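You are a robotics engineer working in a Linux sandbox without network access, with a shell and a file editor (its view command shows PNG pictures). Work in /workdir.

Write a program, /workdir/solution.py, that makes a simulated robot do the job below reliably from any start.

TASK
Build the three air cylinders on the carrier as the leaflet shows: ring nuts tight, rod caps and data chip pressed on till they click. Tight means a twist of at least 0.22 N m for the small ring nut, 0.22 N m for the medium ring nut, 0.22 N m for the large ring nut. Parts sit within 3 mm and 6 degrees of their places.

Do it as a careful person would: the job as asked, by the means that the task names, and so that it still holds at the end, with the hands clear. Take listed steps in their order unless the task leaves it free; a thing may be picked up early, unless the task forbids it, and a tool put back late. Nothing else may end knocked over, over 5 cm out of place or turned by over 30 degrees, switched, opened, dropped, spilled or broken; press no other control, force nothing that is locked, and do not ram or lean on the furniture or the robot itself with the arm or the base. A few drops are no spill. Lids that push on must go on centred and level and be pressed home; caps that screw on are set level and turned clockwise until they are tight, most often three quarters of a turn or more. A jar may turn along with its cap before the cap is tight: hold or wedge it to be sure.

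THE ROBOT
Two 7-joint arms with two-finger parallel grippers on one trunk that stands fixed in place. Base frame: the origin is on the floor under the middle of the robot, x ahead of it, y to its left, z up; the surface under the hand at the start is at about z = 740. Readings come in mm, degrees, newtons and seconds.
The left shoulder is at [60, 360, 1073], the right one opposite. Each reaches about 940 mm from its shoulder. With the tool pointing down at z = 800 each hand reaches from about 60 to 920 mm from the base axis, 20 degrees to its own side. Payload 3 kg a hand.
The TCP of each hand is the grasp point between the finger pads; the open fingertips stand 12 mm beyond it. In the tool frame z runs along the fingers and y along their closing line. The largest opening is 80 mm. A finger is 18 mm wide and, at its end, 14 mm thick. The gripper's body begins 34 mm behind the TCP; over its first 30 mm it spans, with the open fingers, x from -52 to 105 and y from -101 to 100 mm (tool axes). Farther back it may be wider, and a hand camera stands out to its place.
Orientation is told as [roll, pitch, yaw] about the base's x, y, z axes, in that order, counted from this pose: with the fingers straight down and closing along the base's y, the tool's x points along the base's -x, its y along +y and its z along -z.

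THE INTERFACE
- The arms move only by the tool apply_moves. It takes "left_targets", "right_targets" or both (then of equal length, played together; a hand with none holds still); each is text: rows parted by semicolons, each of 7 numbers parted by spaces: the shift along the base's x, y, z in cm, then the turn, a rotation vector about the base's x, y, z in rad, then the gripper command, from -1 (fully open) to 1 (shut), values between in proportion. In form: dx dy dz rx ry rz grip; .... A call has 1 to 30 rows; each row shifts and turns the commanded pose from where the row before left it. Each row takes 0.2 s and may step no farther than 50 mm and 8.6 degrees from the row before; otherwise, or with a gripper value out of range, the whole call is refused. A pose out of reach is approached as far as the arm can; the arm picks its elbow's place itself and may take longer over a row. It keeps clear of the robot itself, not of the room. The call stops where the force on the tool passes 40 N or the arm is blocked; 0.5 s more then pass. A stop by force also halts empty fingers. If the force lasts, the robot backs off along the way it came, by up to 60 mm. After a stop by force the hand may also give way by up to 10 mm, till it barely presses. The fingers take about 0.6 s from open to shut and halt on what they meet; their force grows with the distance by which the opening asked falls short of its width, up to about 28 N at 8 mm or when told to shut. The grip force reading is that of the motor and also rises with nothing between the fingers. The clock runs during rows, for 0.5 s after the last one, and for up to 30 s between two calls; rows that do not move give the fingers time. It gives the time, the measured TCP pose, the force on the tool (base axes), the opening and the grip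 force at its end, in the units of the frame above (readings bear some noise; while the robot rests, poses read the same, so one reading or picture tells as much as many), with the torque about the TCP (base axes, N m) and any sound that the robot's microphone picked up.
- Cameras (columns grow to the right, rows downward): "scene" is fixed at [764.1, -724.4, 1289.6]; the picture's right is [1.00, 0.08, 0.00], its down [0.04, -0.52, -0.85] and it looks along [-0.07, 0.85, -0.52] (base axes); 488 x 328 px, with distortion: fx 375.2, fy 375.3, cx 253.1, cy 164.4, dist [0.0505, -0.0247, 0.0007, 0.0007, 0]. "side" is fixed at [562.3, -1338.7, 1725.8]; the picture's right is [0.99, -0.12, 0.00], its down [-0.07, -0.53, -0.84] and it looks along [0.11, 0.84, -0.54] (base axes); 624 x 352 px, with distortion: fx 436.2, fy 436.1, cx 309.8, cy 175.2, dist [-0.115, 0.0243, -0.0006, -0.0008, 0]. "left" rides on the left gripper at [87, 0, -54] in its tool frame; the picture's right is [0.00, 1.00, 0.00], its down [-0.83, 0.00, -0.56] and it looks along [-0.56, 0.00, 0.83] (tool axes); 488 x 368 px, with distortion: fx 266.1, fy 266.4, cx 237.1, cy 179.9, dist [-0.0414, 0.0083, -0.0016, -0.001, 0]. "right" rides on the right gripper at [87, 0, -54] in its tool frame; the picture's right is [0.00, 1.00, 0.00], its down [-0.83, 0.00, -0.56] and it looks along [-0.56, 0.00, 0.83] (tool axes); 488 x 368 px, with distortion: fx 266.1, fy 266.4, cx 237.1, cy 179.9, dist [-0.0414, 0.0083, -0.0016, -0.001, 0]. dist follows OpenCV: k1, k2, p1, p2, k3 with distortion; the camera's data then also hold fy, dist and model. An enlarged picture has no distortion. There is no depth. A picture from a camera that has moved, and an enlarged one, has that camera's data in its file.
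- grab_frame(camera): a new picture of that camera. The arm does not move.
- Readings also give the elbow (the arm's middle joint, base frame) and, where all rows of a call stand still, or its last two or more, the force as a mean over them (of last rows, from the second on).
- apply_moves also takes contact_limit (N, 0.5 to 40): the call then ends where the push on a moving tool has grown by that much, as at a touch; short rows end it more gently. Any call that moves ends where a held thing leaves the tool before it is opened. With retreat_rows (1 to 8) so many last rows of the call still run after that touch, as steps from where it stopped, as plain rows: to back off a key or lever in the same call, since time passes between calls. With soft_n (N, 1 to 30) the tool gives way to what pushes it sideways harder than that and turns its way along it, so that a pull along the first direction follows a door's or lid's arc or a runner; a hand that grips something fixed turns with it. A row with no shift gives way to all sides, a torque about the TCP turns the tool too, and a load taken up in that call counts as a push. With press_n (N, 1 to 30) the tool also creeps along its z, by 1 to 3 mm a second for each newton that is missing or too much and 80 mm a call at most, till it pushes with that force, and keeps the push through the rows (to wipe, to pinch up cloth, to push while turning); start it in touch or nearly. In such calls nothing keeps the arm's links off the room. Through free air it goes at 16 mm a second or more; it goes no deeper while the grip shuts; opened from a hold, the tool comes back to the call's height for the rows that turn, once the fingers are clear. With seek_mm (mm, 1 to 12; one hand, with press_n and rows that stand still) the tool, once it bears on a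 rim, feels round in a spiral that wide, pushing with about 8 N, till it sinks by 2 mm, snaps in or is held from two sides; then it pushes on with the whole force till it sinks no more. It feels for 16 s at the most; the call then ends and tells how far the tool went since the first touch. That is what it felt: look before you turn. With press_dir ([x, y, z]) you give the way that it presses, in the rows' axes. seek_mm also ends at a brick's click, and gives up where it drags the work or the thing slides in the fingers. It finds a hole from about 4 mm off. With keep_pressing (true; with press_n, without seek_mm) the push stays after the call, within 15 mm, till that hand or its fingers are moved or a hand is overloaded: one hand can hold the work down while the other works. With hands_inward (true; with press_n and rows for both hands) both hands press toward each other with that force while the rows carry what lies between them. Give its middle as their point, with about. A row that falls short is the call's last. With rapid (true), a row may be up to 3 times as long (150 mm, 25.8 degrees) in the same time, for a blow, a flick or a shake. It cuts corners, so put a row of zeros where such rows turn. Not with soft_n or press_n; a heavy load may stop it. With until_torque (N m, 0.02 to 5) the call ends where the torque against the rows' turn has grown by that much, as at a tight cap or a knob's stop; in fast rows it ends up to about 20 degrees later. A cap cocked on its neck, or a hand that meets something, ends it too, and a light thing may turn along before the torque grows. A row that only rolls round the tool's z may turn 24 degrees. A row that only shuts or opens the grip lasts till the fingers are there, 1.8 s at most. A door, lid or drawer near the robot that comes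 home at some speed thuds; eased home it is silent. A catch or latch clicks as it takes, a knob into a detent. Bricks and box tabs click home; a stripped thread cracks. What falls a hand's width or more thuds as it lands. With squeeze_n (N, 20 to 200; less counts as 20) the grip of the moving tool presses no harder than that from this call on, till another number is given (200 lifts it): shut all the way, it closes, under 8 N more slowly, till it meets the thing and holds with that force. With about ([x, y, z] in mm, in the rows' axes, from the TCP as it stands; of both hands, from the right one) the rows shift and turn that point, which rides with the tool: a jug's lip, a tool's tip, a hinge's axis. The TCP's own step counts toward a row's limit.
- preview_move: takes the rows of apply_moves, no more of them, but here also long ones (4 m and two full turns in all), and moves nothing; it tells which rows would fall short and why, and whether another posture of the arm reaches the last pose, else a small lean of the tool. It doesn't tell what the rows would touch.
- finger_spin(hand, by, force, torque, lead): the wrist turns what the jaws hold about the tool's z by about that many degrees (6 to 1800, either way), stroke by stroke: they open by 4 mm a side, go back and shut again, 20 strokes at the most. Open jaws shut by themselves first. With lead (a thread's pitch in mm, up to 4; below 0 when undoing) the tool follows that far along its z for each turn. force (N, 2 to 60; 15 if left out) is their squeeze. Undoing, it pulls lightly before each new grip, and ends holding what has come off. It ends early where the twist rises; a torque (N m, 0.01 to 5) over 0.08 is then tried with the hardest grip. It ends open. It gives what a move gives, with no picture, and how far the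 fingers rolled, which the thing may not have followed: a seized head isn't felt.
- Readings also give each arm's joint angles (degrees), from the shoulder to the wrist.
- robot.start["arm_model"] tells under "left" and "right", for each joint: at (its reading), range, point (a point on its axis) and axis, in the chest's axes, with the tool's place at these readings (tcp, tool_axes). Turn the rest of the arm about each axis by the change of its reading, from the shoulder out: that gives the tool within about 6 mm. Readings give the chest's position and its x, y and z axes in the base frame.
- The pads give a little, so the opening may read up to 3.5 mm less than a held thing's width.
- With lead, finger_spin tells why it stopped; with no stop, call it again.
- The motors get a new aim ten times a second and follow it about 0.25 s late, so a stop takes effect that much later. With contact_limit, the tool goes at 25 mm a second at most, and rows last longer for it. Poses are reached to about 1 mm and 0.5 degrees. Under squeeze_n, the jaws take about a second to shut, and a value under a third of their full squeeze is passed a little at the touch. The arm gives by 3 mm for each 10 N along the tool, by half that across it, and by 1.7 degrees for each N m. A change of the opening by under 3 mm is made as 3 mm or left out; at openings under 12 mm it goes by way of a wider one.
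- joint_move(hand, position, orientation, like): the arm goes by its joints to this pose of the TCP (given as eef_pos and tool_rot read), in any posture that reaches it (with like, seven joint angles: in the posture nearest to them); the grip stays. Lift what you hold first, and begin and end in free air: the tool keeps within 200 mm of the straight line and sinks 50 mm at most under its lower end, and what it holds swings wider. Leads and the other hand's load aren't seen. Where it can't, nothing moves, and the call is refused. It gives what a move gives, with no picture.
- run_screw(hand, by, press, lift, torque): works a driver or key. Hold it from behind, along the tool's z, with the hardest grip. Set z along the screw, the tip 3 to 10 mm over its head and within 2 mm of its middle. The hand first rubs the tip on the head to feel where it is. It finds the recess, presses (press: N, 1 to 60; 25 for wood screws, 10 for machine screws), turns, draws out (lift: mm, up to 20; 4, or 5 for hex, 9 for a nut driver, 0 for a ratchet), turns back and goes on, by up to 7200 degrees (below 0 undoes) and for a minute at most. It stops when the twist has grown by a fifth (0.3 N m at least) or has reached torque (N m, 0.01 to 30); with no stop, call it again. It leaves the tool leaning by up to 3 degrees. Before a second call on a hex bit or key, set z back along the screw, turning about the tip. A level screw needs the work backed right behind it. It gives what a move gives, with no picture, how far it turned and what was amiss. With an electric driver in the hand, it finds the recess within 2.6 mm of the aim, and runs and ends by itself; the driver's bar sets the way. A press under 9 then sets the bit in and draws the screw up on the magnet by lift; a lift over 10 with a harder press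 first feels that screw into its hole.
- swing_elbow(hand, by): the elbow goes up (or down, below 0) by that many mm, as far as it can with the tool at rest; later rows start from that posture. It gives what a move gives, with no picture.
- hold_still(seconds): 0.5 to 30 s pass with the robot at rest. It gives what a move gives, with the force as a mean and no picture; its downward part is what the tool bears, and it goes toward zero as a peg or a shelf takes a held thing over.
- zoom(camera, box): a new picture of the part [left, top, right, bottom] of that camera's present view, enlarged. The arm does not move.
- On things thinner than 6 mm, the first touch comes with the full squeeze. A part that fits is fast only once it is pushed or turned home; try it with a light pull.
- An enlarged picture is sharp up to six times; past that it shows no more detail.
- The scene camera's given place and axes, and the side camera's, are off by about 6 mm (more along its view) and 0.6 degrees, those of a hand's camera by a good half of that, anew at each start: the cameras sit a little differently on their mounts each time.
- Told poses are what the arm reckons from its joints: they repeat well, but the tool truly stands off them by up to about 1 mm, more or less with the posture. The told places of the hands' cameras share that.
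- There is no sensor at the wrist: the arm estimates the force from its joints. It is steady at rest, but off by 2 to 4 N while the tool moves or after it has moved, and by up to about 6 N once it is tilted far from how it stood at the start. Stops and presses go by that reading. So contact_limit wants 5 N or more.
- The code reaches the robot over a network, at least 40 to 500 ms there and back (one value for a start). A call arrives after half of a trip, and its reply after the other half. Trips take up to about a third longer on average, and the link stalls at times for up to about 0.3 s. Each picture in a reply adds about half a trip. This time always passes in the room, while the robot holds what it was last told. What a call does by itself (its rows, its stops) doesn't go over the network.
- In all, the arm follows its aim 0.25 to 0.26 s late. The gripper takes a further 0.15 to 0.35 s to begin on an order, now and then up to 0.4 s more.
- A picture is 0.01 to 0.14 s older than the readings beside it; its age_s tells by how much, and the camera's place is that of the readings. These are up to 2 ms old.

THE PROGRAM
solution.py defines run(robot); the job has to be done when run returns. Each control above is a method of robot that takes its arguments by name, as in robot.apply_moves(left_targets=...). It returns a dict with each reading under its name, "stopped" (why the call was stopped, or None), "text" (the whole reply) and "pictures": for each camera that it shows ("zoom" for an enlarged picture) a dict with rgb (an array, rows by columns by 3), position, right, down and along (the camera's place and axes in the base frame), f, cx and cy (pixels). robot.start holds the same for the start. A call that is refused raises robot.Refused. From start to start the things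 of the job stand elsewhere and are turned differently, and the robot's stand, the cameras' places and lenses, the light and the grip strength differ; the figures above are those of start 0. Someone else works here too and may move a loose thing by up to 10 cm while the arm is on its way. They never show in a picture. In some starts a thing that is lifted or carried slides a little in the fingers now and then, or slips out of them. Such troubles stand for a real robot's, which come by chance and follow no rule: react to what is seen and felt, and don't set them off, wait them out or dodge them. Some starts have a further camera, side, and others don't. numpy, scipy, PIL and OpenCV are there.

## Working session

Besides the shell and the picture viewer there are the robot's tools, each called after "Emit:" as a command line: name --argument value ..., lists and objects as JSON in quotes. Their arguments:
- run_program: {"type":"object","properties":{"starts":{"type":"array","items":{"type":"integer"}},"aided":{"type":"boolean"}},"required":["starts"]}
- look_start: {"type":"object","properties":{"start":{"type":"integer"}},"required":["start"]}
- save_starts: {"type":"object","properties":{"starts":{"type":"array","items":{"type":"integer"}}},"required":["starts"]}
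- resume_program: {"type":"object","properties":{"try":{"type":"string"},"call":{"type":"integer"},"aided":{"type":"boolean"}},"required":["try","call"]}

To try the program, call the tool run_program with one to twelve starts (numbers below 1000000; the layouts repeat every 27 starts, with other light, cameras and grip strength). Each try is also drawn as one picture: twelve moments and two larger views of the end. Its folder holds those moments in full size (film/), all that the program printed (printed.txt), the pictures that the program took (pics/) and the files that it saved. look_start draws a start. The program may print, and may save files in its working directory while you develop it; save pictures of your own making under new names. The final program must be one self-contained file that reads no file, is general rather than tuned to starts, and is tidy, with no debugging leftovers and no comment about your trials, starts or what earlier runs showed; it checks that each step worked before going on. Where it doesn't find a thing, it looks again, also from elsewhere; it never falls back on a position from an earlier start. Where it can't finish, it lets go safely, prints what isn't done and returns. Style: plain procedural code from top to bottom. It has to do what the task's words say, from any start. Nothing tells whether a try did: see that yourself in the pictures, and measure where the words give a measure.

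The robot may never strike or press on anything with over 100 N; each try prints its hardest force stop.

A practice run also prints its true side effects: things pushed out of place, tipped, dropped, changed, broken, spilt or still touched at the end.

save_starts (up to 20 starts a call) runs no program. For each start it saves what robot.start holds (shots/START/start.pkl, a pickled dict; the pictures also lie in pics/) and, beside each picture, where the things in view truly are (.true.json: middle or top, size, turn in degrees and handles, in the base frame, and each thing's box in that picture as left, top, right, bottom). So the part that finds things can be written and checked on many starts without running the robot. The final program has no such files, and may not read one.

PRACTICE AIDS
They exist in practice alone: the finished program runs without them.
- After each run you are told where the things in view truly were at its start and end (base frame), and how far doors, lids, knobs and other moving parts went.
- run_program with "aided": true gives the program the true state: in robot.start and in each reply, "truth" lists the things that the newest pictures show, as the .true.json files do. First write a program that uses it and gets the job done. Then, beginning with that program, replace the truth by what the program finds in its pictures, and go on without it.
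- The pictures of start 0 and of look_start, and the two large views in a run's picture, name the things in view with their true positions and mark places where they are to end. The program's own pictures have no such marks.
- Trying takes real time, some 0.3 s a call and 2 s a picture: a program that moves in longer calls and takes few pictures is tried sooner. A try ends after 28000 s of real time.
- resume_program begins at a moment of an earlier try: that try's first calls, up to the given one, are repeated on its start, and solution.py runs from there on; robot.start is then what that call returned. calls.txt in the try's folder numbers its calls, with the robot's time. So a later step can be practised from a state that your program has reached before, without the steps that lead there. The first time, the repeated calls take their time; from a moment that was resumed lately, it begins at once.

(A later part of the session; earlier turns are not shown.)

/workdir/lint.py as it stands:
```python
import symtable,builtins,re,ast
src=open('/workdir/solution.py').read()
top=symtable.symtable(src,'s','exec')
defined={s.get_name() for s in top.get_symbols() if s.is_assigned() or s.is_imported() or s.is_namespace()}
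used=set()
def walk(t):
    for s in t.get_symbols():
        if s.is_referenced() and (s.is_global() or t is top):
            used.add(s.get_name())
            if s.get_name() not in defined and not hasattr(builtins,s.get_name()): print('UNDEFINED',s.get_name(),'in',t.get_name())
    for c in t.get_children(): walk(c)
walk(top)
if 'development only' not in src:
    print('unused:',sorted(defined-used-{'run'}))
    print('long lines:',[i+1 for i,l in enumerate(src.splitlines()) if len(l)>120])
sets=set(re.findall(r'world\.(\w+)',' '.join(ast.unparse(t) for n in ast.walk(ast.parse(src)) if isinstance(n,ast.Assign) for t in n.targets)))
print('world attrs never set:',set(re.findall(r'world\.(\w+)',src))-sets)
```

```bash
cd /workdir && ls && cat mk.sh && wc -l src/*.py && cat src/10_head.py src/20_vision.py
```

```text
__pycache__
calt.py
dev.py
dims.py
dims2.py
dv.py
geo.py
last.sh
lint.py
mk.sh
mont.py
off.py
pics
reach1.py
runs
shots
showlog.py
solution.py
src
start0
sv1.py
sv2.py
tmp
tr.py
tri.py
x1.py
x2.py
x3.py
x4.py
x5.py
x6.py
x7.py
x8.py
x9.py
xd.py
xlib.py
#!/bin/bash
cd /workdir; cat src/*.py "$@" > solution.py; python3 -m py_compile solution.py && wc -l solution.py
python3 lint.py
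  194 src/10_head.py
  309 src/20_vision.py
   90 src/30_motion.py
  174 src/40_plan.py
   69 src/45_calib.py
  165 src/47_survey.py
  165 src/50_handle.py
  171 src/60_build.py
   52 src/90_run.py
 1389 total
"""Builds three air cylinders on their carrier, step by step as the leaflet shows.

The hand cameras are calibrated on the carrier and find every part by its known shape. The left
hand fits the parts; one that it cannot take upright is first set down within its reach.
Lengths are in mm and angles in degrees. A hand's pose is [x, y, z, yaw, pitch]: the fingers always
close along a level line, and a positive pitch points them away from the camera's side.
"""
from types import SimpleNamespace

import cv2
import numpy as np
from scipy.optimize import least_squares
from scipy.spatial.transform import Rotation

# ---------------------------------------------------------------- the kit and the robot

SIZES = ("small", "medium", "large")
BORE = (12.5, 16.0, 20.0)
ROD = (5.0, 6.0, 8.0)
FOOT_TOP = 10.0
STEPS = ("barrel", "piston", "spring", "guide bush", "ring nut", "rod cap")

# Each colour is a weighting of red, green and blue; EITHER is a step in brightness of any sign.
BLUE, BLACK, RED, BRASS, GREEN, BRIGHT, EITHER = range(7)
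WEIGHTS = np.array([[-.7, -.3, 1], [-.34, -.33, -.33], [1, -.5, -.5], [.8, .2, -1], [-.6, 1, -.4],
                    [.34, .33, .33], [.34, .33, .33]], np.float32)

# The carrier's frame has its origin on the table, under the middle pocket.
POCKETS = np.array([[0, 81.75], [0, 0], [0, -91.75]])
POCKET_HALF = (23.5, 27.0, 31.0)
SOCKET = np.array([-44.87, 41.85])
PLATE_MIDDLE, PLATE_HALF = np.array([-9.0, -8.0]), np.array([54.0, 137.0])
PLATE_TOP, SOCKET_TOP, POCKET_TOP = 12.0, 18.5, 20.4

# The leaflet's frame has its origin at the middle of its lower edge.
LEAFLET_HALF, LEAFLET_LENGTH, LEAFLET_SLOPE = 219.0, 309.0, np.radians(60.4)

SHOULDER = {"left": np.array([60.0, 360, 1073]), "right": np.array([60.0, -360, 1073])}
SIDE = {"left": 1, "right": -1}
OTHER = {"left": "right", "right": "left"}
LOOKOUTS = (("left", 640, 520, 0), ("left", 740, 420, 20), ("right", 690, -200, -15), ("right", 640, 0, 0),
            ("left", 520, 380, 0), ("right", 520, -240, 0), ("left", 600, 140, 0), ("left", 720, 600, -50),
            ("right", 700, -330, 50), ("left", 740, 250, 50), ("left", 700, 150, -50))
TOOL_DOWN = np.diag([-1.0, 1, -1])
UP = np.array([0.0, 0, 1])

world = SimpleNamespace()


class Trouble(Exception):
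    """A step cannot be done."""


class Lost(Trouble):
    """A part is not where it should be."""

    def __init__(self, part, how):
        super().__init__(f"the {part.name} {how}")
        self.part = part


def make_part(kind, size):
    """A part's shape in its own frame, which has its origin under the middle of its foot.

    solid: stacked cylinders (radius, bottom, top). rings: (radius, height, colour, inward), with
    the way from the edge into that colour as (outward, upward). sides: (radius, bottom, top,
    colour). width and hold: the diameter that the fingers take, and the TCP's height on the part.
    """
    bore, rod, colour = BORE[size], ROD[size], (BLUE, BLACK, RED)[size]
    part = SimpleNamespace(kind=kind, size=size, name=f"{SIZES[size]} {kind}", colour=colour, foot=0.0,
                           inner=[], pos=None, axes=np.eye(3), fitted=False)
    if kind == "barrel":
        r = bore + 4
        part.foot, part.width, part.hold = bore + 4.9, 2 * r, 54.0
        part.solid = [(r - .4, 0, 50), (r, 50, 62)]
        part.rings = []
        part.inner = [(r - .3, 50, colour, (0, -1)), (r - .27, 62, EITHER, (-1, 0)), (bore - .1, 60.8, BLACK, (-1, 0))]
        part.sides = [(r - .4, 11, 49, colour), (r + .15, 51, 61, EITHER)]
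    elif kind == "piston":
        r = bore - .4
        part.colour, part.width, part.hold = EITHER, 2 * rod, 88.0
        part.solid = [(r, 0, 12), (rod - .08, 12, 94.8), (rod - 1.25, 94.8, 96)]
        part.rings = [(rod - .08, 94.8, EITHER, (-1, -1))]
        part.inner = [(r + .4, 5.6, BLACK, (0, 1)), (r, 7.9, BLACK, (0, -1)), (r + .1, 12.2, EITHER, (-1, 0)),
                      (rod - 1.25, 96, EITHER, (-1, 0))]
        part.sides = [(rod - .08, 14, 94, EITHER)]
    elif kind == "spring":
        r = rod + 4.05
        part.width, part.hold = 2 * r, 33.0
        part.solid = [(r, 2.2, 32.2)]
        part.rings = [(r, 2.2, colour, (-1, 1)), (r, 32.2, colour, (-1, -1))]
        part.sides = [(r, 3, 31, colour)]
    elif kind == "guide bush":
        r, boss = bore + 3.25, rod + 4.42
        part.colour, part.width, part.hold = BRASS, 2 * boss, 23.0
        part.solid = [(bore - .4, 0, 6), (r, 6, 9), (boss, 9, 22)]
        part.rings = [(r, 6, BRASS, (-1, 1)), (r, 9, BRASS, (-1, -1)), (boss, 22, BRASS, (-1, -1))]
        part.inner = [(rod + .25, 22.1, BLACK, (-1, 0))]
        part.sides = [(boss, 10, 21, BRASS)]
    elif kind == "ring nut":
        r = bore + 8.2
        part.width, part.hold = 2 * r + .6, 21.0
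        part.solid = [(r, .5, 16)]
        part.rings = [(r, .5, colour, (-1, 1)), (r, 16, colour, (-1, -1))]
        part.inner = [(rod + 5.6, 16.1, EITHER, (-1, 0))]
        part.sides = [(r + .05, 1, 15, colour)]
    elif kind == "rod cap":
        r = rod + 3.96
        part.width, part.hold = 2 * r, 17.0
        part.solid = [(r, 0, 15), (r - 1.8, 15, 17)]
        part.rings = [(r, 0, colour, (-1, 1)), (r, 15, colour, (-1, -1)), (r - 1.8, 17, colour, (-1, -1))]
        part.sides = [(r, 1, 14, colour)]
    else:
        part.name, part.colour, part.width, part.hold = kind, GREEN, 18.0, 20.5
        part.solid = [(8.93, 1.2, 16), (8.2, 16, 17)]
        part.rings = [(8.93, 1.2, GREEN, (-1, 1)), (8.93, 16, GREEN, (-1, -1)), (8.2, 17, GREEN, (-1, -1))]
        part.sides = [(8.93, 2, 15, GREEN)]
    part.height = part.solid[-1][2]
    part.radius = max(max(r for r, _, _ in part.solid), part.foot * np.sqrt(2))
    return part


def make_fixture(kind, pos, yaw):
    """The carrier or the leaflet."""
    return SimpleNamespace(kind=kind, pos=pos, axes=about_z(yaw), height=2 * POCKET_TOP, radius=120.0, fitted=False)


# ---------------------------------------------------------------- geometry

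def unit(v):
    return v / (np.linalg.norm(v, axis=-1, keepdims=True) + 1e-12)


def turn(rotvec):
    return Rotation.from_rotvec(rotvec, degrees=True).as_matrix()


def about_z(angle):
    c, s = np.cos(np.radians(angle)), np.sin(np.radians(angle))
    return np.array([[c, -s, 0], [s, c, 0], [0, 0, 1]])


def bearing(v):
    return np.degrees(np.arctan2(v[1], v[0]))


def wrap(angle, period=360.0):
    return (angle + period / 2) % period - period / 2


def tool_axes(pose):
    return about_z(pose[3]) @ turn([0, -pose[4], 0]) @ TOOL_DOWN


def middle(part):
    return part.pos + part.axes[:, 2] * part.height / 2


def on_carrier(xy, height):
    return world.carrier.pos + world.carrier.axes @ np.array([xy[0], xy[1], height])


def cuts_box(low, high, a, b):
    """Which of the segments from a to b pass through an upright box."""
    d = np.where(np.abs(b - a) < 1e-9, 1e-9, b - a)
    t0, t1 = (np.asarray(low) - a) / d, (np.asarray(high) - a) / d
    return np.maximum(np.minimum(t0, t1).max(-1), 0) < np.minimum(np.maximum(t0, t1).min(-1), 1)


def cuts_part(part, a, b, grow=0.0):
    """Which of the segments from a to b, in the part's frame, pass through it."""
    a, b = np.broadcast_arrays(a, b)
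    d = np.where(np.abs(b - a) < 1e-9, 1e-9, b - a)
    nearest = -(a[..., :2] * d[..., :2]).sum(-1) / (d[..., :2] ** 2).sum(-1)
    hit = np.zeros(a.shape[:-1], bool)
    for r, bottom, top in part.solid:
        t0, t1 = (bottom - grow - a[..., 2]) / d[..., 2], (top + grow - a[..., 2]) / d[..., 2]
        t0, t1 = np.maximum(np.minimum(t0, t1), 0), np.minimum(np.maximum(t0, t1), 1)
        t = np.minimum(np.maximum(nearest, t0), t1)[..., None]
        hit |= (t0 < t1) & (((a[..., :2] + t * d[..., :2]) ** 2).sum(-1) < (r + grow) ** 2)
    if part.foot:
        half = part.foot + grow
        hit |= cuts_box([-half, -half, .9 - grow], [half, half, FOOT_TOP + grow], a, b)
    return hit


def finger_boxes(opening):
    """Both fingers as boxes (low corner, high corner) in the tool's frame."""
    h = opening / 2
    one = [([-9, h, -6.3], [9, h + 14.5, 12.2]), ([-10, h + 7, -15], [10, h + 21, -6.3]),
           ([-11, h + 11, -22], [11, h + 25, -15]), ([-11, h, -34], [11, h + 27, -22])]
    return one + [([lo[0], -hi[1], lo[2]], [hi[0], -lo[1], hi[2]]) for lo, hi in one]


# ---------------------------------------------------------------- pictures

def make_view(picture, hand):
    """A hand camera's picture together with the hand's state at that moment."""
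    view = SimpleNamespace(rgb=picture["rgb"], hand=hand, opening=opening_of(hand), dist=picture.get("dist"),
                           f=np.array([picture["f"], picture.get("fy", picture["f"])]),
                           centre=np.array([picture["cx"], picture["cy"]]) - .5)
    view.tcp, view.tool = tool_of(hand)
    view.eye, view.axes = mounted(view, world.mount[hand])
    return view


def told_mount(picture, hand):
    """The camera's place and rotation vector in the tool's frame, as the robot tells them."""
    tcp, tool = tool_of(hand)
    axes = np.array([picture["right"], picture["down"], picture["along"]], float)
    return np.concatenate([(picture["position"] - tcp) @ tool,
                           Rotation.from_matrix(tool.T @ axes.T).as_rotvec(degrees=True)])


def mounted(view, mount):
    return view.tcp + view.tool @ mount[:3], (view.tool @ turn(mount[3:6])).T


def project(view, points, camera=None):
    eye, axes = camera or (view.eye, view.axes)
    p = (points - eye) @ axes.T
    xy = p[..., :2] / np.maximum(p[..., 2:], 1.0)
    if view.dist is not None:
        k1, k2, p1, p2, k3 = view.dist
        x, y = np.moveaxis(np.clip(xy, -1.5, 1.5), -1, 0)
        r = x * x + y * y
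        g = 1 + r * (k1 + r * (k2 + r * k3))
        xy = np.stack([x * g + 2 * p1 * x * y + p2 * (r + 2 * x * x),
                       y * g + p1 * (r + 2 * y * y) + 2 * p2 * x * y], -1)
    return xy * view.f + view.centre


def in_picture(view, pixels, border=3):
    rows, columns = view.rgb.shape[:2]
    return ((pixels >= border) & (pixels < np.array([columns, rows]) - 1 - border)).all(-1)


def pixels_per_mm(view, point):
    return view.f[0] / max((point - view.eye) @ view.axes[2], 20.0)


def sample(image, pixels):
    flat = pixels.reshape(-1, 2).astype(np.float32)
    padded = np.pad(flat, ((0, -len(flat) % 1024 or 1024), (0, 0))).reshape(-1, 1024, 2)
    values = cv2.remap(image, padded, None, cv2.INTER_LINEAR, borderMode=cv2.BORDER_REPLICATE)
    return values.reshape(-1, *image.shape[2:])[:len(flat)].reshape(pixels.shape[:-1] + image.shape[2:])


def grab(hand):
    return make_view(world.robot.grab_frame(camera=hand)["pictures"][hand], hand)


def zoom(hand, box):
    reply = world.robot.zoom(camera=hand, box=[int(round(v)) for v in box])
    return make_view(reply["pictures"]["zoom"], hand)


def look_at(hand, point, radius):
    """An enlarged picture of what lies within the radius of a point."""
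    whole = make_view(world.lens[hand], hand)
    size = np.array(whole.rgb.shape[1::-1], float)
    half = size * np.clip(radius * pixels_per_mm(whole, point) / size[1], 1 / 11, 1 / 2)
    centre = np.clip(project(whole, point), half, size - half)
    return zoom(hand, [*(centre - half), *(centre + half)])


# ---------------------------------------------------------------- outlines

def edge_rows(points, tangents, inward, colour):
    """Edge samples as rows: point, tangent, the way into the colour, and the colour."""
    rows = np.empty((len(points), 10))
    rows[:, :3], rows[:, 3:6], rows[:, 6:9], rows[:, 9] = points, tangents, inward, colour
    return rows


def line_edge(a, b, inward, colour, spacing):
    a, b = np.array(a, float), np.array(b, float)
    count = max(2, int(np.linalg.norm(b - a) / spacing))
    return edge_rows(np.linspace(a, b, count), unit(b - a), inward, colour)


def ring_edge(r, z, colour, inward, spacing):
    a = np.linspace(0, 2 * np.pi, max(12, int(2 * np.pi * r / spacing)), endpoint=False)
    out = np.stack([np.cos(a), np.sin(a), 0 * a], 1)
    return edge_rows(r * out + z * UP, np.cross(UP, out), inward[0] * out + inward[1] * UP, colour)


def square_edge(half, z, colour, rise, spacing):
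    sides = [about_z(a) for a in (0, 90, 180, 270)]
    return np.vstack([line_edge(s @ [half, 1.5 - half, z], s @ [half, half - 1.5, z], s @ [-1, 0, rise],
                                colour, spacing) for s in sides])


def hidden(view, points, part=None, others=()):
    """Which points lie behind a finger or another part, as the camera sees them."""
    eye, ends = (view.eye - view.tcp) @ view.tool, (points - view.tcp) @ view.tool
    result = np.zeros(points.shape[:-1], bool)
    for low, high in finger_boxes(view.opening):
        result |= cuts_box(np.array(low) - .7, np.array(high) + .7, eye, ends)
    for other in others:
        if other is not part and other.pos is not None:
            result |= cuts_part(other, (view.eye - other.pos) @ other.axes, (points - other.pos) @ other.axes, .4)
    return result


def own_outline(part, eye, spacing):
    """The edges that a part shows to an eye at that place in its frame."""
    contour = [ring_edge(*ring, spacing) for ring in part.rings]
    for r, bottom, top, colour in part.sides:
        spread = np.degrees(np.arccos(min(1.0, r / (np.hypot(eye[0], eye[1]) + 1e-6))))
        for sign in (-1, 1):
            out = about_z(bearing(eye) + sign * spread)[:, 0]
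            contour.append(line_edge(r * out + bottom * UP, r * out + top * UP, -out, colour, spacing))
    if part.foot:
        contour += [square_edge(part.foot, z, part.colour, rise, spacing) for z, rise in ((.9, 1), (FOOT_TOP, -1))]
        for x, y in ((1, 1), (1, -1), (-1, 1), (-1, -1)):
            corner = part.foot * np.array([x, y, 0])
            contour.append(line_edge(corner + 1.5 * UP, corner + 9 * UP, [-x, -y, 0], part.colour, spacing))
    contour = np.vstack(contour)
    ray = unit(contour[:, :3] - eye)
    across = unit(np.cross(contour[:, 3:6], ray))
    beside = contour[:, :3] - .25 * across * np.sign((across * contour[:, 6:9]).sum(1))[:, None]
    contour = contour[~cuts_part(part, eye, beside + 150 * ray)]
    if not part.inner:
        return contour
    inner = np.vstack([ring_edge(*ring, spacing) for ring in part.inner])
    lifted = inner[:, :3] + np.where(inner[:, 2:3] > part.height - 1.5, 1.3, 0) * UP
    return np.vstack([contour, inner[~cuts_part(part, eye, lifted, -.1)]])


def shown_edges(part, eye, spacing):
    if part.kind == "carrier":
        return carrier_outline(eye, 2 * spacing)
    return leaflet_outline(3 * spacing) if part.kind == "leaflet" else own_outline(part, eye, spacing)


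def outline(part, pos, axes, view, spacing=1.2):
    """The part's edges that this view can show, in the part's frame."""
    edges = shown_edges(part, (view.eye - pos) @ axes, spacing)
    points = pos + edges[:, :3] @ axes.T
    seen = in_picture(view, project(view, points)) & ~hidden(view, points, part, world.parts)
    if part.fitted:
        seen &= points[:, 2] > world.table + POCKET_TOP
    return edges[seen]


def leaflet_outline(spacing):
    """The dark panel and the coloured figures in the leaflet's lowest row, in its frame."""
    corners = np.array([[11, -14, 0], [11, -196, 0], [82, -196, 0], [82, -14, 0]], float)
    edges = [line_edge(a, b, corners.mean(0) - (a + b) / 2, BLACK, 2 * spacing)
             for a, b in zip(corners, np.roll(corners, 1, 0))]
    for up, left, r, colour in ((50, -45, 13, BLUE), (50, -159, 18, RED), (55, 146, 9, BLUE), (50, 67, 11, RED)):
        edges.append(ring_edge(r, 0, colour, (-1, 0), spacing))
        edges[-1][:, :2] += up, left
    edges.append(line_edge([1, -210, 0], [1, 210, 0], [1, 0, 0], BRIGHT, 4 * spacing))
    edges, lean = np.vstack(edges), turn([0, -np.degrees(LEAFLET_SLOPE), 0])
    edges[:, :9] = (edges[:, :9].reshape(-1, 3) @ lean.T).reshape(-1, 9)
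    return edges


def carrier_outline(eye, spacing):
    """The pockets' bright rims and the socket's dark outline, in the carrier's frame."""
    edges = []
    for xy, half in zip(POCKETS, POCKET_HALF):
        rim = square_edge(half, POCKET_TOP, BRIGHT, 0, spacing)
        rim[:, :2] += xy
        edges.append(rim)
    ring = ring_edge(12.3, SOCKET_TOP, BLACK, (-1, 0), spacing / 2)
    ring[:, :2] += SOCKET
    return np.vstack(edges + [ring[((eye - ring[:, :3]) * ring[:, 6:9]).sum(1) > 5]])


# ---------------------------------------------------------------- fitting outlines to pictures

def colour_planes(view, blur, part=None):
    """The picture as one plane per colour; a spring's coils are closed up to a solid shape."""
    planes = cv2.GaussianBlur(view.rgb.astype(np.float32), (0, 0), .8) @ WEIGHTS.T
    if part is not None and part.kind == "spring":
        width = int(4.5 * pixels_per_mm(view, middle(part))) | 1
        disc = cv2.getStructuringElement(cv2.MORPH_ELLIPSE, (width, width))
        planes[..., part.colour] = cv2.morphologyEx(planes[..., part.colour].copy(), cv2.MORPH_CLOSE, disc)
    return cv2.GaussianBlur(planes, (0, 0), blur)


def pick_plane(planes, pixels, colours):
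    """Each edge's own colour at its pixels; the edges run along the pixels' first axis."""
    values = np.empty(pixels.shape[:-1], np.float32)
    for colour in np.unique(colours):
        values[colours == colour] = sample(np.ascontiguousarray(planes[..., int(colour)]), pixels[colours == colour])
    return values


def edge_frames(edges, to_pixels):
    """Where the edges fall in the picture, their direction there, and their inward normal."""
    pixels = to_pixels(edges[:, :3])
    along = unit(to_pixels(edges[:, :3] + .1 * edges[:, 3:6]) - pixels)
    normal = along[:, ::-1] * [1, -1]
    inward = ((to_pixels(edges[:, :3] + .1 * edges[:, 6:9]) - pixels) * normal).sum(1)
    return pixels, along, normal * np.where(inward < 0, -1, 1)[:, None]


def trace_edges(planes, edges, to_pixels, reach):
    """The picture's edge nearest to each model edge, within reach (pixels), and whether there is one."""
    pixels, along, normal = edge_frames(edges, to_pixels)
    steps = np.arange(-reach - 1, reach + 1.01, .5)
    grid = (pixels[:, None, None] + normal[:, None, None] * steps[:, None, None]
            + along[:, None, None] * np.array([-2, 0, 2])[:, None])
    profile = pick_plane(planes, grid, edges[:, 9]).mean(2)
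    slope, steps = profile[:, 2:] - profile[:, :-2], steps[1:-1]
    slope = np.where(edges[:, 9:] == EITHER, np.abs(slope), slope)
    grain = np.median(np.abs(planes[::7, 1::7] - planes[::7, :-1:7]), (0, 1))
    floor = np.maximum(1.2, 4 * grain)[edges[:, 9].astype(int), None]
    peak = np.zeros(slope.shape, bool)
    peak[:, 1:-1] = (slope[:, 1:-1] >= slope[:, 2:]) & (slope[:, 1:-1] > slope[:, :-2]) & (slope[:, 1:-1] > floor)
    merit = peak * np.abs(slope) ** .7 * np.exp(-.5 * (steps / (.8 * reach)) ** 2)
    row, k = np.arange(len(edges)), np.clip(merit.argmax(1), 1, len(steps) - 2)
    a, b, c = slope[row, k - 1], slope[row, k], slope[row, k + 1]
    offset = steps[k] + .25 * np.clip((a - c) / np.minimum(a - 2 * b + c, -1e-6), -1, 1)
    return pixels + normal * offset[:, None], normal, peak[row, k]


def refine(targets, x, prior, spread, reaches):
    """Fits parameters so that model edges fall on the pictures' edges.

    Each target is (planes, pixels per mm, edges_for(x), pixels_for(x, points)). Gives the parameters
    and the share of the model's edges that were found where they belong.
    """
    support = 0.0
    for reach in reaches:
        found, total = [], 0
        for planes, scale, edges_for, pixels_for in targets:
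            edges = edges_for(x)
            total += len(edges)
            if len(edges):
                hit, normal, ok = trace_edges(planes, edges, lambda p: pixels_for(x, p), max(2.5, reach * scale))
                found.append((pixels_for, edges[ok, :3], hit[ok], normal[ok] / max(reach * scale / 4, .6)))
        if sum(len(f[1]) for f in found) < 12:
            return x, 0.0

        def misses(y):
            return np.concatenate([((f(y, p) - hit) * normal).sum(1) for f, p, hit, normal in found])

        def residuals(y):
            m = misses(y)
            return np.concatenate([np.sign(m) * np.sqrt(np.log1p(m * m)) * .4, (y - prior) / spread])

        x = least_squares(residuals, x, diff_step=None, x_scale=np.minimum(spread, 1.0), max_nfev=12).x
        support = (np.abs(misses(x)) < 2.2).sum() / total
    return x, support


def edge_scores(planes, edges, to_pixels, pixel_sets, contrast):
    """How well the edges are borne out at each of several sets of pixels (edges by sets by 2)."""
    normal = edge_frames(edges, to_pixels)[2][:, None]
    slope = (pick_plane(planes, pixel_sets + normal, edges[:, 9])
             - pick_plane(planes, pixel_sets - normal, edges[:, 9])) / contrast
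    slope = np.where(edges[:, 9:] == EITHER, np.abs(slope) - .1, np.maximum(slope, 0))
    return (slope / (1 + np.abs(slope))).mean(0)


def fit_part(part, views, spread, frame=None, pivot=None):
    """The part's pose that best explains the views, near its present one: (pos, axes, support).

    spread tells how far it may have shifted along, and turned about, the frame's three axes.
    """
    frame = np.eye(3) if frame is None else frame
    pivot = part.pos if pivot is None else pivot
    spread = np.array(spread, float)

    def placed(x):
        rotation = turn(frame @ x[3:])
        return pivot + rotation @ (part.pos - pivot) + frame @ x[:3], rotation @ part.axes

    def pixels_in(view):
        def pixels_for(x, points):
            pos, axes = placed(x)
            return project(view, pos + points @ axes.T)
        return pixels_for

    x = np.zeros(6)
    lever = np.array([1, 1, 1] + [57.3 / max(part.height, 25) * 1.5] * 2 + [57.3 / part.radius])
    free = max((spread / lever > .5).sum(), 1)
    step = max(.8, (np.prod(np.maximum(4 * spread / lever, 1)) / min(24 ** free, 14000)) ** (1 / free))
    ranges = [np.arange(-int(2 * s / d), int(2 * s / d) + 1) * d for s, d in zip(spread, step * lever)]
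    trials = np.stack(np.meshgrid(*ranges), -1).reshape(-1, 6)
    if len(trials) > 1:
        rotations = Rotation.from_rotvec(trials[:, 3:] @ frame.T, degrees=True).as_matrix()
        scores = -.004 * ((trials / spread) ** 2).sum(1)
        for view in views:
            edges = outline(part, part.pos, part.axes, view, 2.5)
            blur = max(.8, .5 * step * pixels_per_mm(view, middle(part)))
            planes, arms = colour_planes(view, blur, part), part.pos + edges[:, :3] @ part.axes.T - pivot
            for some in np.array_split(np.arange(len(trials)), 1 + len(trials) // 1000) if len(edges) else ():
                points = pivot + np.einsum("tij,ej->eti", rotations[some], arms) + trials[some, :3] @ frame.T
                scores[some] += edge_scores(planes, edges, lambda p: pixels_in(view)(x, p), project(view, points),
                                            25 / (blur + 1)) / len(views)
        x = trials[scores.argmax()]
    targets = [(colour_planes(view, .7, part), pixels_per_mm(view, middle(part)),
                lambda y, view=view: outline(part, *placed(y), view), pixels_in(view)) for view in views]
    x, support = refine(targets, x, np.zeros(6), spread, (1.5 * step, 1.0, .7, .6))
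    return (*placed(x), support)
```

```bash
cd /workdir && cat src/30_motion.py src/40_plan.py
```

```text
# ---------------------------------------------------------------- moving the arms

def reading(hand, name):
    return np.array(world.reply[f"{hand}_{name}"], float)


def opening_of(hand):
    return float(reading(hand, "grip_width"))


def tool_of(hand):
    rotation = Rotation.from_euler("xyz", reading(hand, "tool_rot"), degrees=True)
    return reading(hand, "eef_pos"), rotation.as_matrix() @ TOOL_DOWN


def as_pose(hand, tcp, tool):
    """The pose of a tool near the present one, with the yaw counted on as far as the last joint has turned."""
    yaw = bearing(tool[:, 1]) - 90
    wound = bearing(tcp - SHOULDER[hand]) + SIDE[hand] * reading(hand, "joint angles")[6]
    pitch = np.degrees(np.arctan2(tool[:, 2] @ about_z(yaw)[:, 0], -tool[2, 2]))
    return np.array([*tcp, wound + wrap(yaw - wound), pitch])


def pose_of(hand):
    return as_pose(hand, *tool_of(hand))


def aim_of(hand):
    return as_pose(hand, *world.aim[hand])


def raised(pose, by):
    return pose + np.array([0, 0, by, 0, 0])


def take_reply(hand, reply, astray=False):
    """Notes a reply, and the pose that the next rows will count from."""
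    world.reply = reply
    world.heard += [line for line in reply["text"].splitlines() if line.startswith("heard")]
    (tcp, tool), (aim, axes) = tool_of(hand), world.aim[hand]
    free = np.linalg.norm(reading(hand, "wrist_force")) < 5.5
    if astray or reply["stopped"] or (free and (np.linalg.norm(tcp - aim) > 2 or np.abs(tool - axes).max() > .025)):
        world.aim[hand] = (tcp, tool)


def send(hand, poses, **options):
    """Plays one row per pose. Gives why the arm stopped early, or None."""
    for first in range(0, len(poses), 30):
        rows = []
        for pose in poses[first:first + 30]:
            (tcp, tool), axes = world.aim[hand], tool_axes(pose)
            spin = Rotation.from_matrix(axes @ tool.T).as_rotvec()
            rows.append([*(pose[:3] - tcp) / 10, *spin, 1 - world.opening[hand] / 40])
            world.aim[hand] = (pose[:3], axes)
        text = "; ".join(" ".join(f"{v:.5f}" for v in row) for row in rows)
        take_reply(hand, world.robot.apply_moves(**{f"{hand}_targets": text}, **options), "press_n" in options)
        part = world.held[hand]
        if part is not None and opening_of(hand) < .55 * part.width:
            world.held[hand] = None
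            part.pos, part.axes = carried(pose_of(hand), part.grip)
            raise Lost(part, "slipped out of the fingers")
        if world.reply["stopped"]:
            return world.reply["stopped"]
    return None


def leg(start, end, step=36.0, swing=6.5):
    """Poses along a straight line, eased in and out."""
    change = end - start
    length = max(np.linalg.norm(change[:3]) / step, np.hypot(change[3], change[4]) / swing)
    count = int(np.ceil(length))
    weights = np.ones(max(count, 1)) if count < 2 else np.array([.4, *np.ones(count - 1), .45, .15])
    return list(start + np.outer(np.cumsum(weights) / weights.sum(), change))


def move(hand, *waypoints, step=36.0, **options):
    """Moves through the waypoints. Gives why the arm stopped early, or None."""
    poses = [aim_of(hand)]
    for waypoint in waypoints:
        poses += leg(poses[-1], np.array(waypoint, float), step)
    return send(hand, poses[1:] + poses[-1:], **options)


def set_fingers(hand, opening):
    """Opens the fingers to that width, or shuts them on what lies between them."""
    world.opening[hand] = float(np.clip(opening, 0, 80))
    row = f"0 0 0 0 0 0 {1 - world.opening[hand] / 40:.4f}"
    take_reply(hand, world.robot.apply_moves(**{f"{hand}_targets": row}))


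# ---------------------------------------------------------------- room for the hand

def box_surface(low, high, spacing):
    lines = [np.linspace(a, b, int(np.ceil((b - a) / spacing)) + 1) for a, b in zip(low, high)]
    grid = np.stack(np.meshgrid(*lines), -1).reshape(-1, 3)
    return grid[((grid == low) | (grid == high)).any(1)]


BODY = np.vstack([box_surface(low, high, spacing) for low, high, spacing in (
    ([-19, -98, -42], [19, 98, -34], 7), ([-25, -104, -70], [25, 104, -42], 9),
    ([-32, -104, -125], [32, 104, -70], 14), ([-53, -16, -85], [-29, 16, -43], 8),
    ([28, -8, -102], [80, 8, -66], 9), ([75, -17, -86], [115, 17, -58], 8), ([82, -17, -58], [104, 17, -46], 8),
    ([-46, -46, -260], [46, 46, -102], 16))])


def wrist_of(hand, pose):
    """The wrist's middle: 207 mm behind the TCP and 88 mm off the tool's axis, toward the shoulder."""
    axis = tool_axes(pose)[:, 2]
    back = pose[:3] - 207 * axis
    toward = SHOULDER[hand] - back
    return back + 88 * unit(toward - axis * (toward @ axis))


def stretch(hand, pose):
    return np.linalg.norm(wrist_of(hand, pose) - SHOULDER[hand])


def winding(hand, pose):
    """Roughly the last joint's angle in this pose."""
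    return SIDE[hand] * (pose[3] - bearing(pose[:3] - SHOULDER[hand]))


def reachable(hand, pose, limit=714.0):
    return 330 < stretch(hand, pose) < limit and -192 < winding(hand, pose) < 100


def hand_points(hand, pose, opening):
    """Points all over the fingers, the hand, the wrist and the lower side of the forearm."""
    fingers = [box_surface(low, high, 5) for low, high in finger_boxes(opening)]
    points = pose[:3] + np.vstack(fingers + [BODY]) @ tool_axes(pose).T
    wrist = wrist_of(hand, pose)
    along = unit(SHOULDER[hand] - wrist)
    across = unit(np.cross(along, UP))
    angle, length = np.meshgrid(np.linspace(-1.6, 1.6, 13), np.arange(-45, 260, 15.0))
    arm = (wrist + length.reshape(-1, 1) * along + 85 * np.sin(angle).reshape(-1, 1) * across
           - 58 * np.cos(angle).reshape(-1, 1) * UP)
    return np.vstack([points, arm])


def columns_of(part):
    """A part as upright columns that stand on the table: rows of x, y, radius and top."""
    solid = part.solid + ([(part.foot * 1.4, 0, FOOT_TOP)] if part.foot else [])
    slant = np.sqrt(max(0.0, 1 - part.axes[2, 2] ** 2))
    rows = []
    for r, bottom, top in solid:
        for z in np.linspace(bottom, top, 2 + int(slant * (top - bottom) / 6)):
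            centre = part.pos + z * part.axes[:, 2]
            rows.append([centre[0], centre[1], r, centre[2] + r * slant])
    return np.array(rows[1::2] if slant < .05 and part.axes[2, 2] > 0 else rows)


def obstacles(*leave_out):
    kept = [p for p in world.parts if p.pos is not None and not any(p is q for q in leave_out)]
    return np.vstack([columns_of(p) for p in kept] + [np.zeros((0, 4))])


def leaflet_gap(points):
    if world.leaflet is None:
        return np.full(len(points), np.inf)
    back, across, height = ((points - world.leaflet.pos) @ world.leaflet.axes).T
    sheet = height * np.cos(LEAFLET_SLOPE) - back * np.sin(LEAFLET_SLOPE)
    return np.max([np.abs(across) - LEAFLET_HALF, sheet, height - LEAFLET_LENGTH * np.sin(LEAFLET_SLOPE)], 0)


def carrier_gap(points):
    local = (points - world.carrier.pos) @ world.carrier.axes
    blocks = [(PLATE_MIDDLE, PLATE_HALF, PLATE_TOP), (SOCKET, 12.3, SOCKET_TOP)]
    blocks += [(xy, half, POCKET_TOP) for xy, half in zip(POCKETS, POCKET_HALF)]
    return np.min([np.maximum((np.abs(local[:, :2] - xy) - half).max(1), local[:, 2] - top)
                   for xy, half, top in blocks], 0)


def clearance(points, columns, far=30.0):
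    """The least gap between the points and the parts, the carrier and the leaflet."""
    gap = min(far, leaflet_gap(points).min() - 5)
    points = points[points[:, 2] < max(columns[:, 3].max(initial=0), world.table + POCKET_TOP) + far]
    if not len(points):
        return gap
    low, high = points.min(0) - far, points.max(0) + far
    near = columns[((columns[:, :2] + columns[:, 2:3] > low[:2]) & (columns[:, :2] - columns[:, 2:3] < high[:2])).all(1)
                   & (columns[:, 3] > low[2])]
    aside = np.hypot(points[:, 0, None] - near[:, 0], points[:, 1, None] - near[:, 1]) - near[:, 2]
    gap = np.maximum(aside, points[:, 2, None] - near[:, 3]).min(initial=gap)
    return min(gap, carrier_gap(points).min())


def part_points(part, pos, axes):
    """Points round a part's rims, were it placed so."""
    solid = part.solid + ([(part.foot * 1.4, 0, FOOT_TOP)] if part.foot else [])
    rims = [ring_edge(r, z, 0, (0, 0), 6)[:, :3] for r, bottom, top in solid
            for z in np.linspace(bottom, top, 2 + int((top - bottom) / 12))]
    return pos + np.vstack(rims) @ axes.T


def carried(pose, grip):
    """Where a held part is when the hand stands in this pose: (pos, axes)."""
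    tool = tool_axes(pose)
    return pose[:3] + tool @ grip[0], tool @ grip[1]


def travel_clearance(hand, poses, columns):
    part = world.held[hand]
    gaps = []
    for pose in poses:
        points = hand_points(hand, pose, max(opening_of(hand), world.opening[hand]))
        if part is not None:
            points = np.vstack([points, part_points(part, *carried(pose, part.grip))])
        gaps.append(min(clearance(points, columns), points[:, 2].min() - world.table))
    return min(gaps)


def within_reach(hand, pose):
    """The pose, drawn in toward the shoulder as far as the arm needs it."""
    pose = pose.copy()
    while stretch(hand, pose) > 714:
        pose[:2] -= 2 * unit(pose[:2] - SHOULDER[hand][:2])
    return pose


def route(hand, goal):
    """Waypoints to the goal: straight up, across as low as is safe, and straight down."""
    start, columns = aim_of(hand), obstacles(world.held[hand])
    count = 2 + int(max(np.linalg.norm(goal[:2] - start[:2]) / 18, np.abs(goal[3:] - start[3:]).max() / 9))
    share = np.linspace(0, 1, count)[:, None]
    lowest = goal[2] if world.held[hand] is None else min(start[2], goal[2])
    for pull in (0, 60, 130):
        for height in np.arange(lowest, world.table + 330, 15):
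            poses = start + share * (goal - start)
            poses[:, 2] = np.maximum(poses[:, 2], height)
            poses[:, 0] -= pull * np.sin(np.pi * share[:, 0])
            poses = [poses[0]] + [within_reach(hand, p) for p in poses[1:-1]] + [poses[-1]]
            need = min(18.0, travel_clearance(hand, [raised(poses[0], 40), raised(poses[-1], 40)], columns) - 1)
            if need > 0 and all(travel_clearance(hand, [p], columns) >= need for p in poses):
                return poses
    raise Trouble(f"no free way for the {hand} hand")


def travel(hand, goal):
    """Takes the hand to a pose over whatever stands in between."""
    goal = np.array(goal, float)
    start, across = aim_of(hand), np.array(route(hand, goal))
    poses = leg(start, across[0]) if across[0, 2] > start[2] + .5 else []
    steps = np.diff(across, axis=0)
    effort = np.maximum(np.linalg.norm(steps[:, :3], axis=1) / 38, np.hypot(steps[:, 3], steps[:, 4]) / 7)
    done = np.concatenate([[0], np.cumsum(effort + 1e-6)])
    marks = np.array(leg(np.zeros(5), np.array([done[-1], 0, 0, 0, 0]), 1.0))[:, 0]
    poses += list(np.stack([np.interp(marks, done, column) for column in across.T], 1))
    if across[-1, 2] > goal[2] + .5:
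        poses += leg(across[-1], goal)
    stopped = send(hand, poses + [goal])
    if stopped:
        raise Trouble(f"the {hand} arm was stopped on its way ({stopped})")


def parking(hand):
    return np.array([470, 500 * SIDE[hand], world.table + 280, 0, 0])


def park(hand):
    """Takes a hand out of the other one's way."""
    if np.linalg.norm(aim_of(hand)[:3] - parking(hand)[:3]) > 20:
        travel(hand, parking(hand))
```

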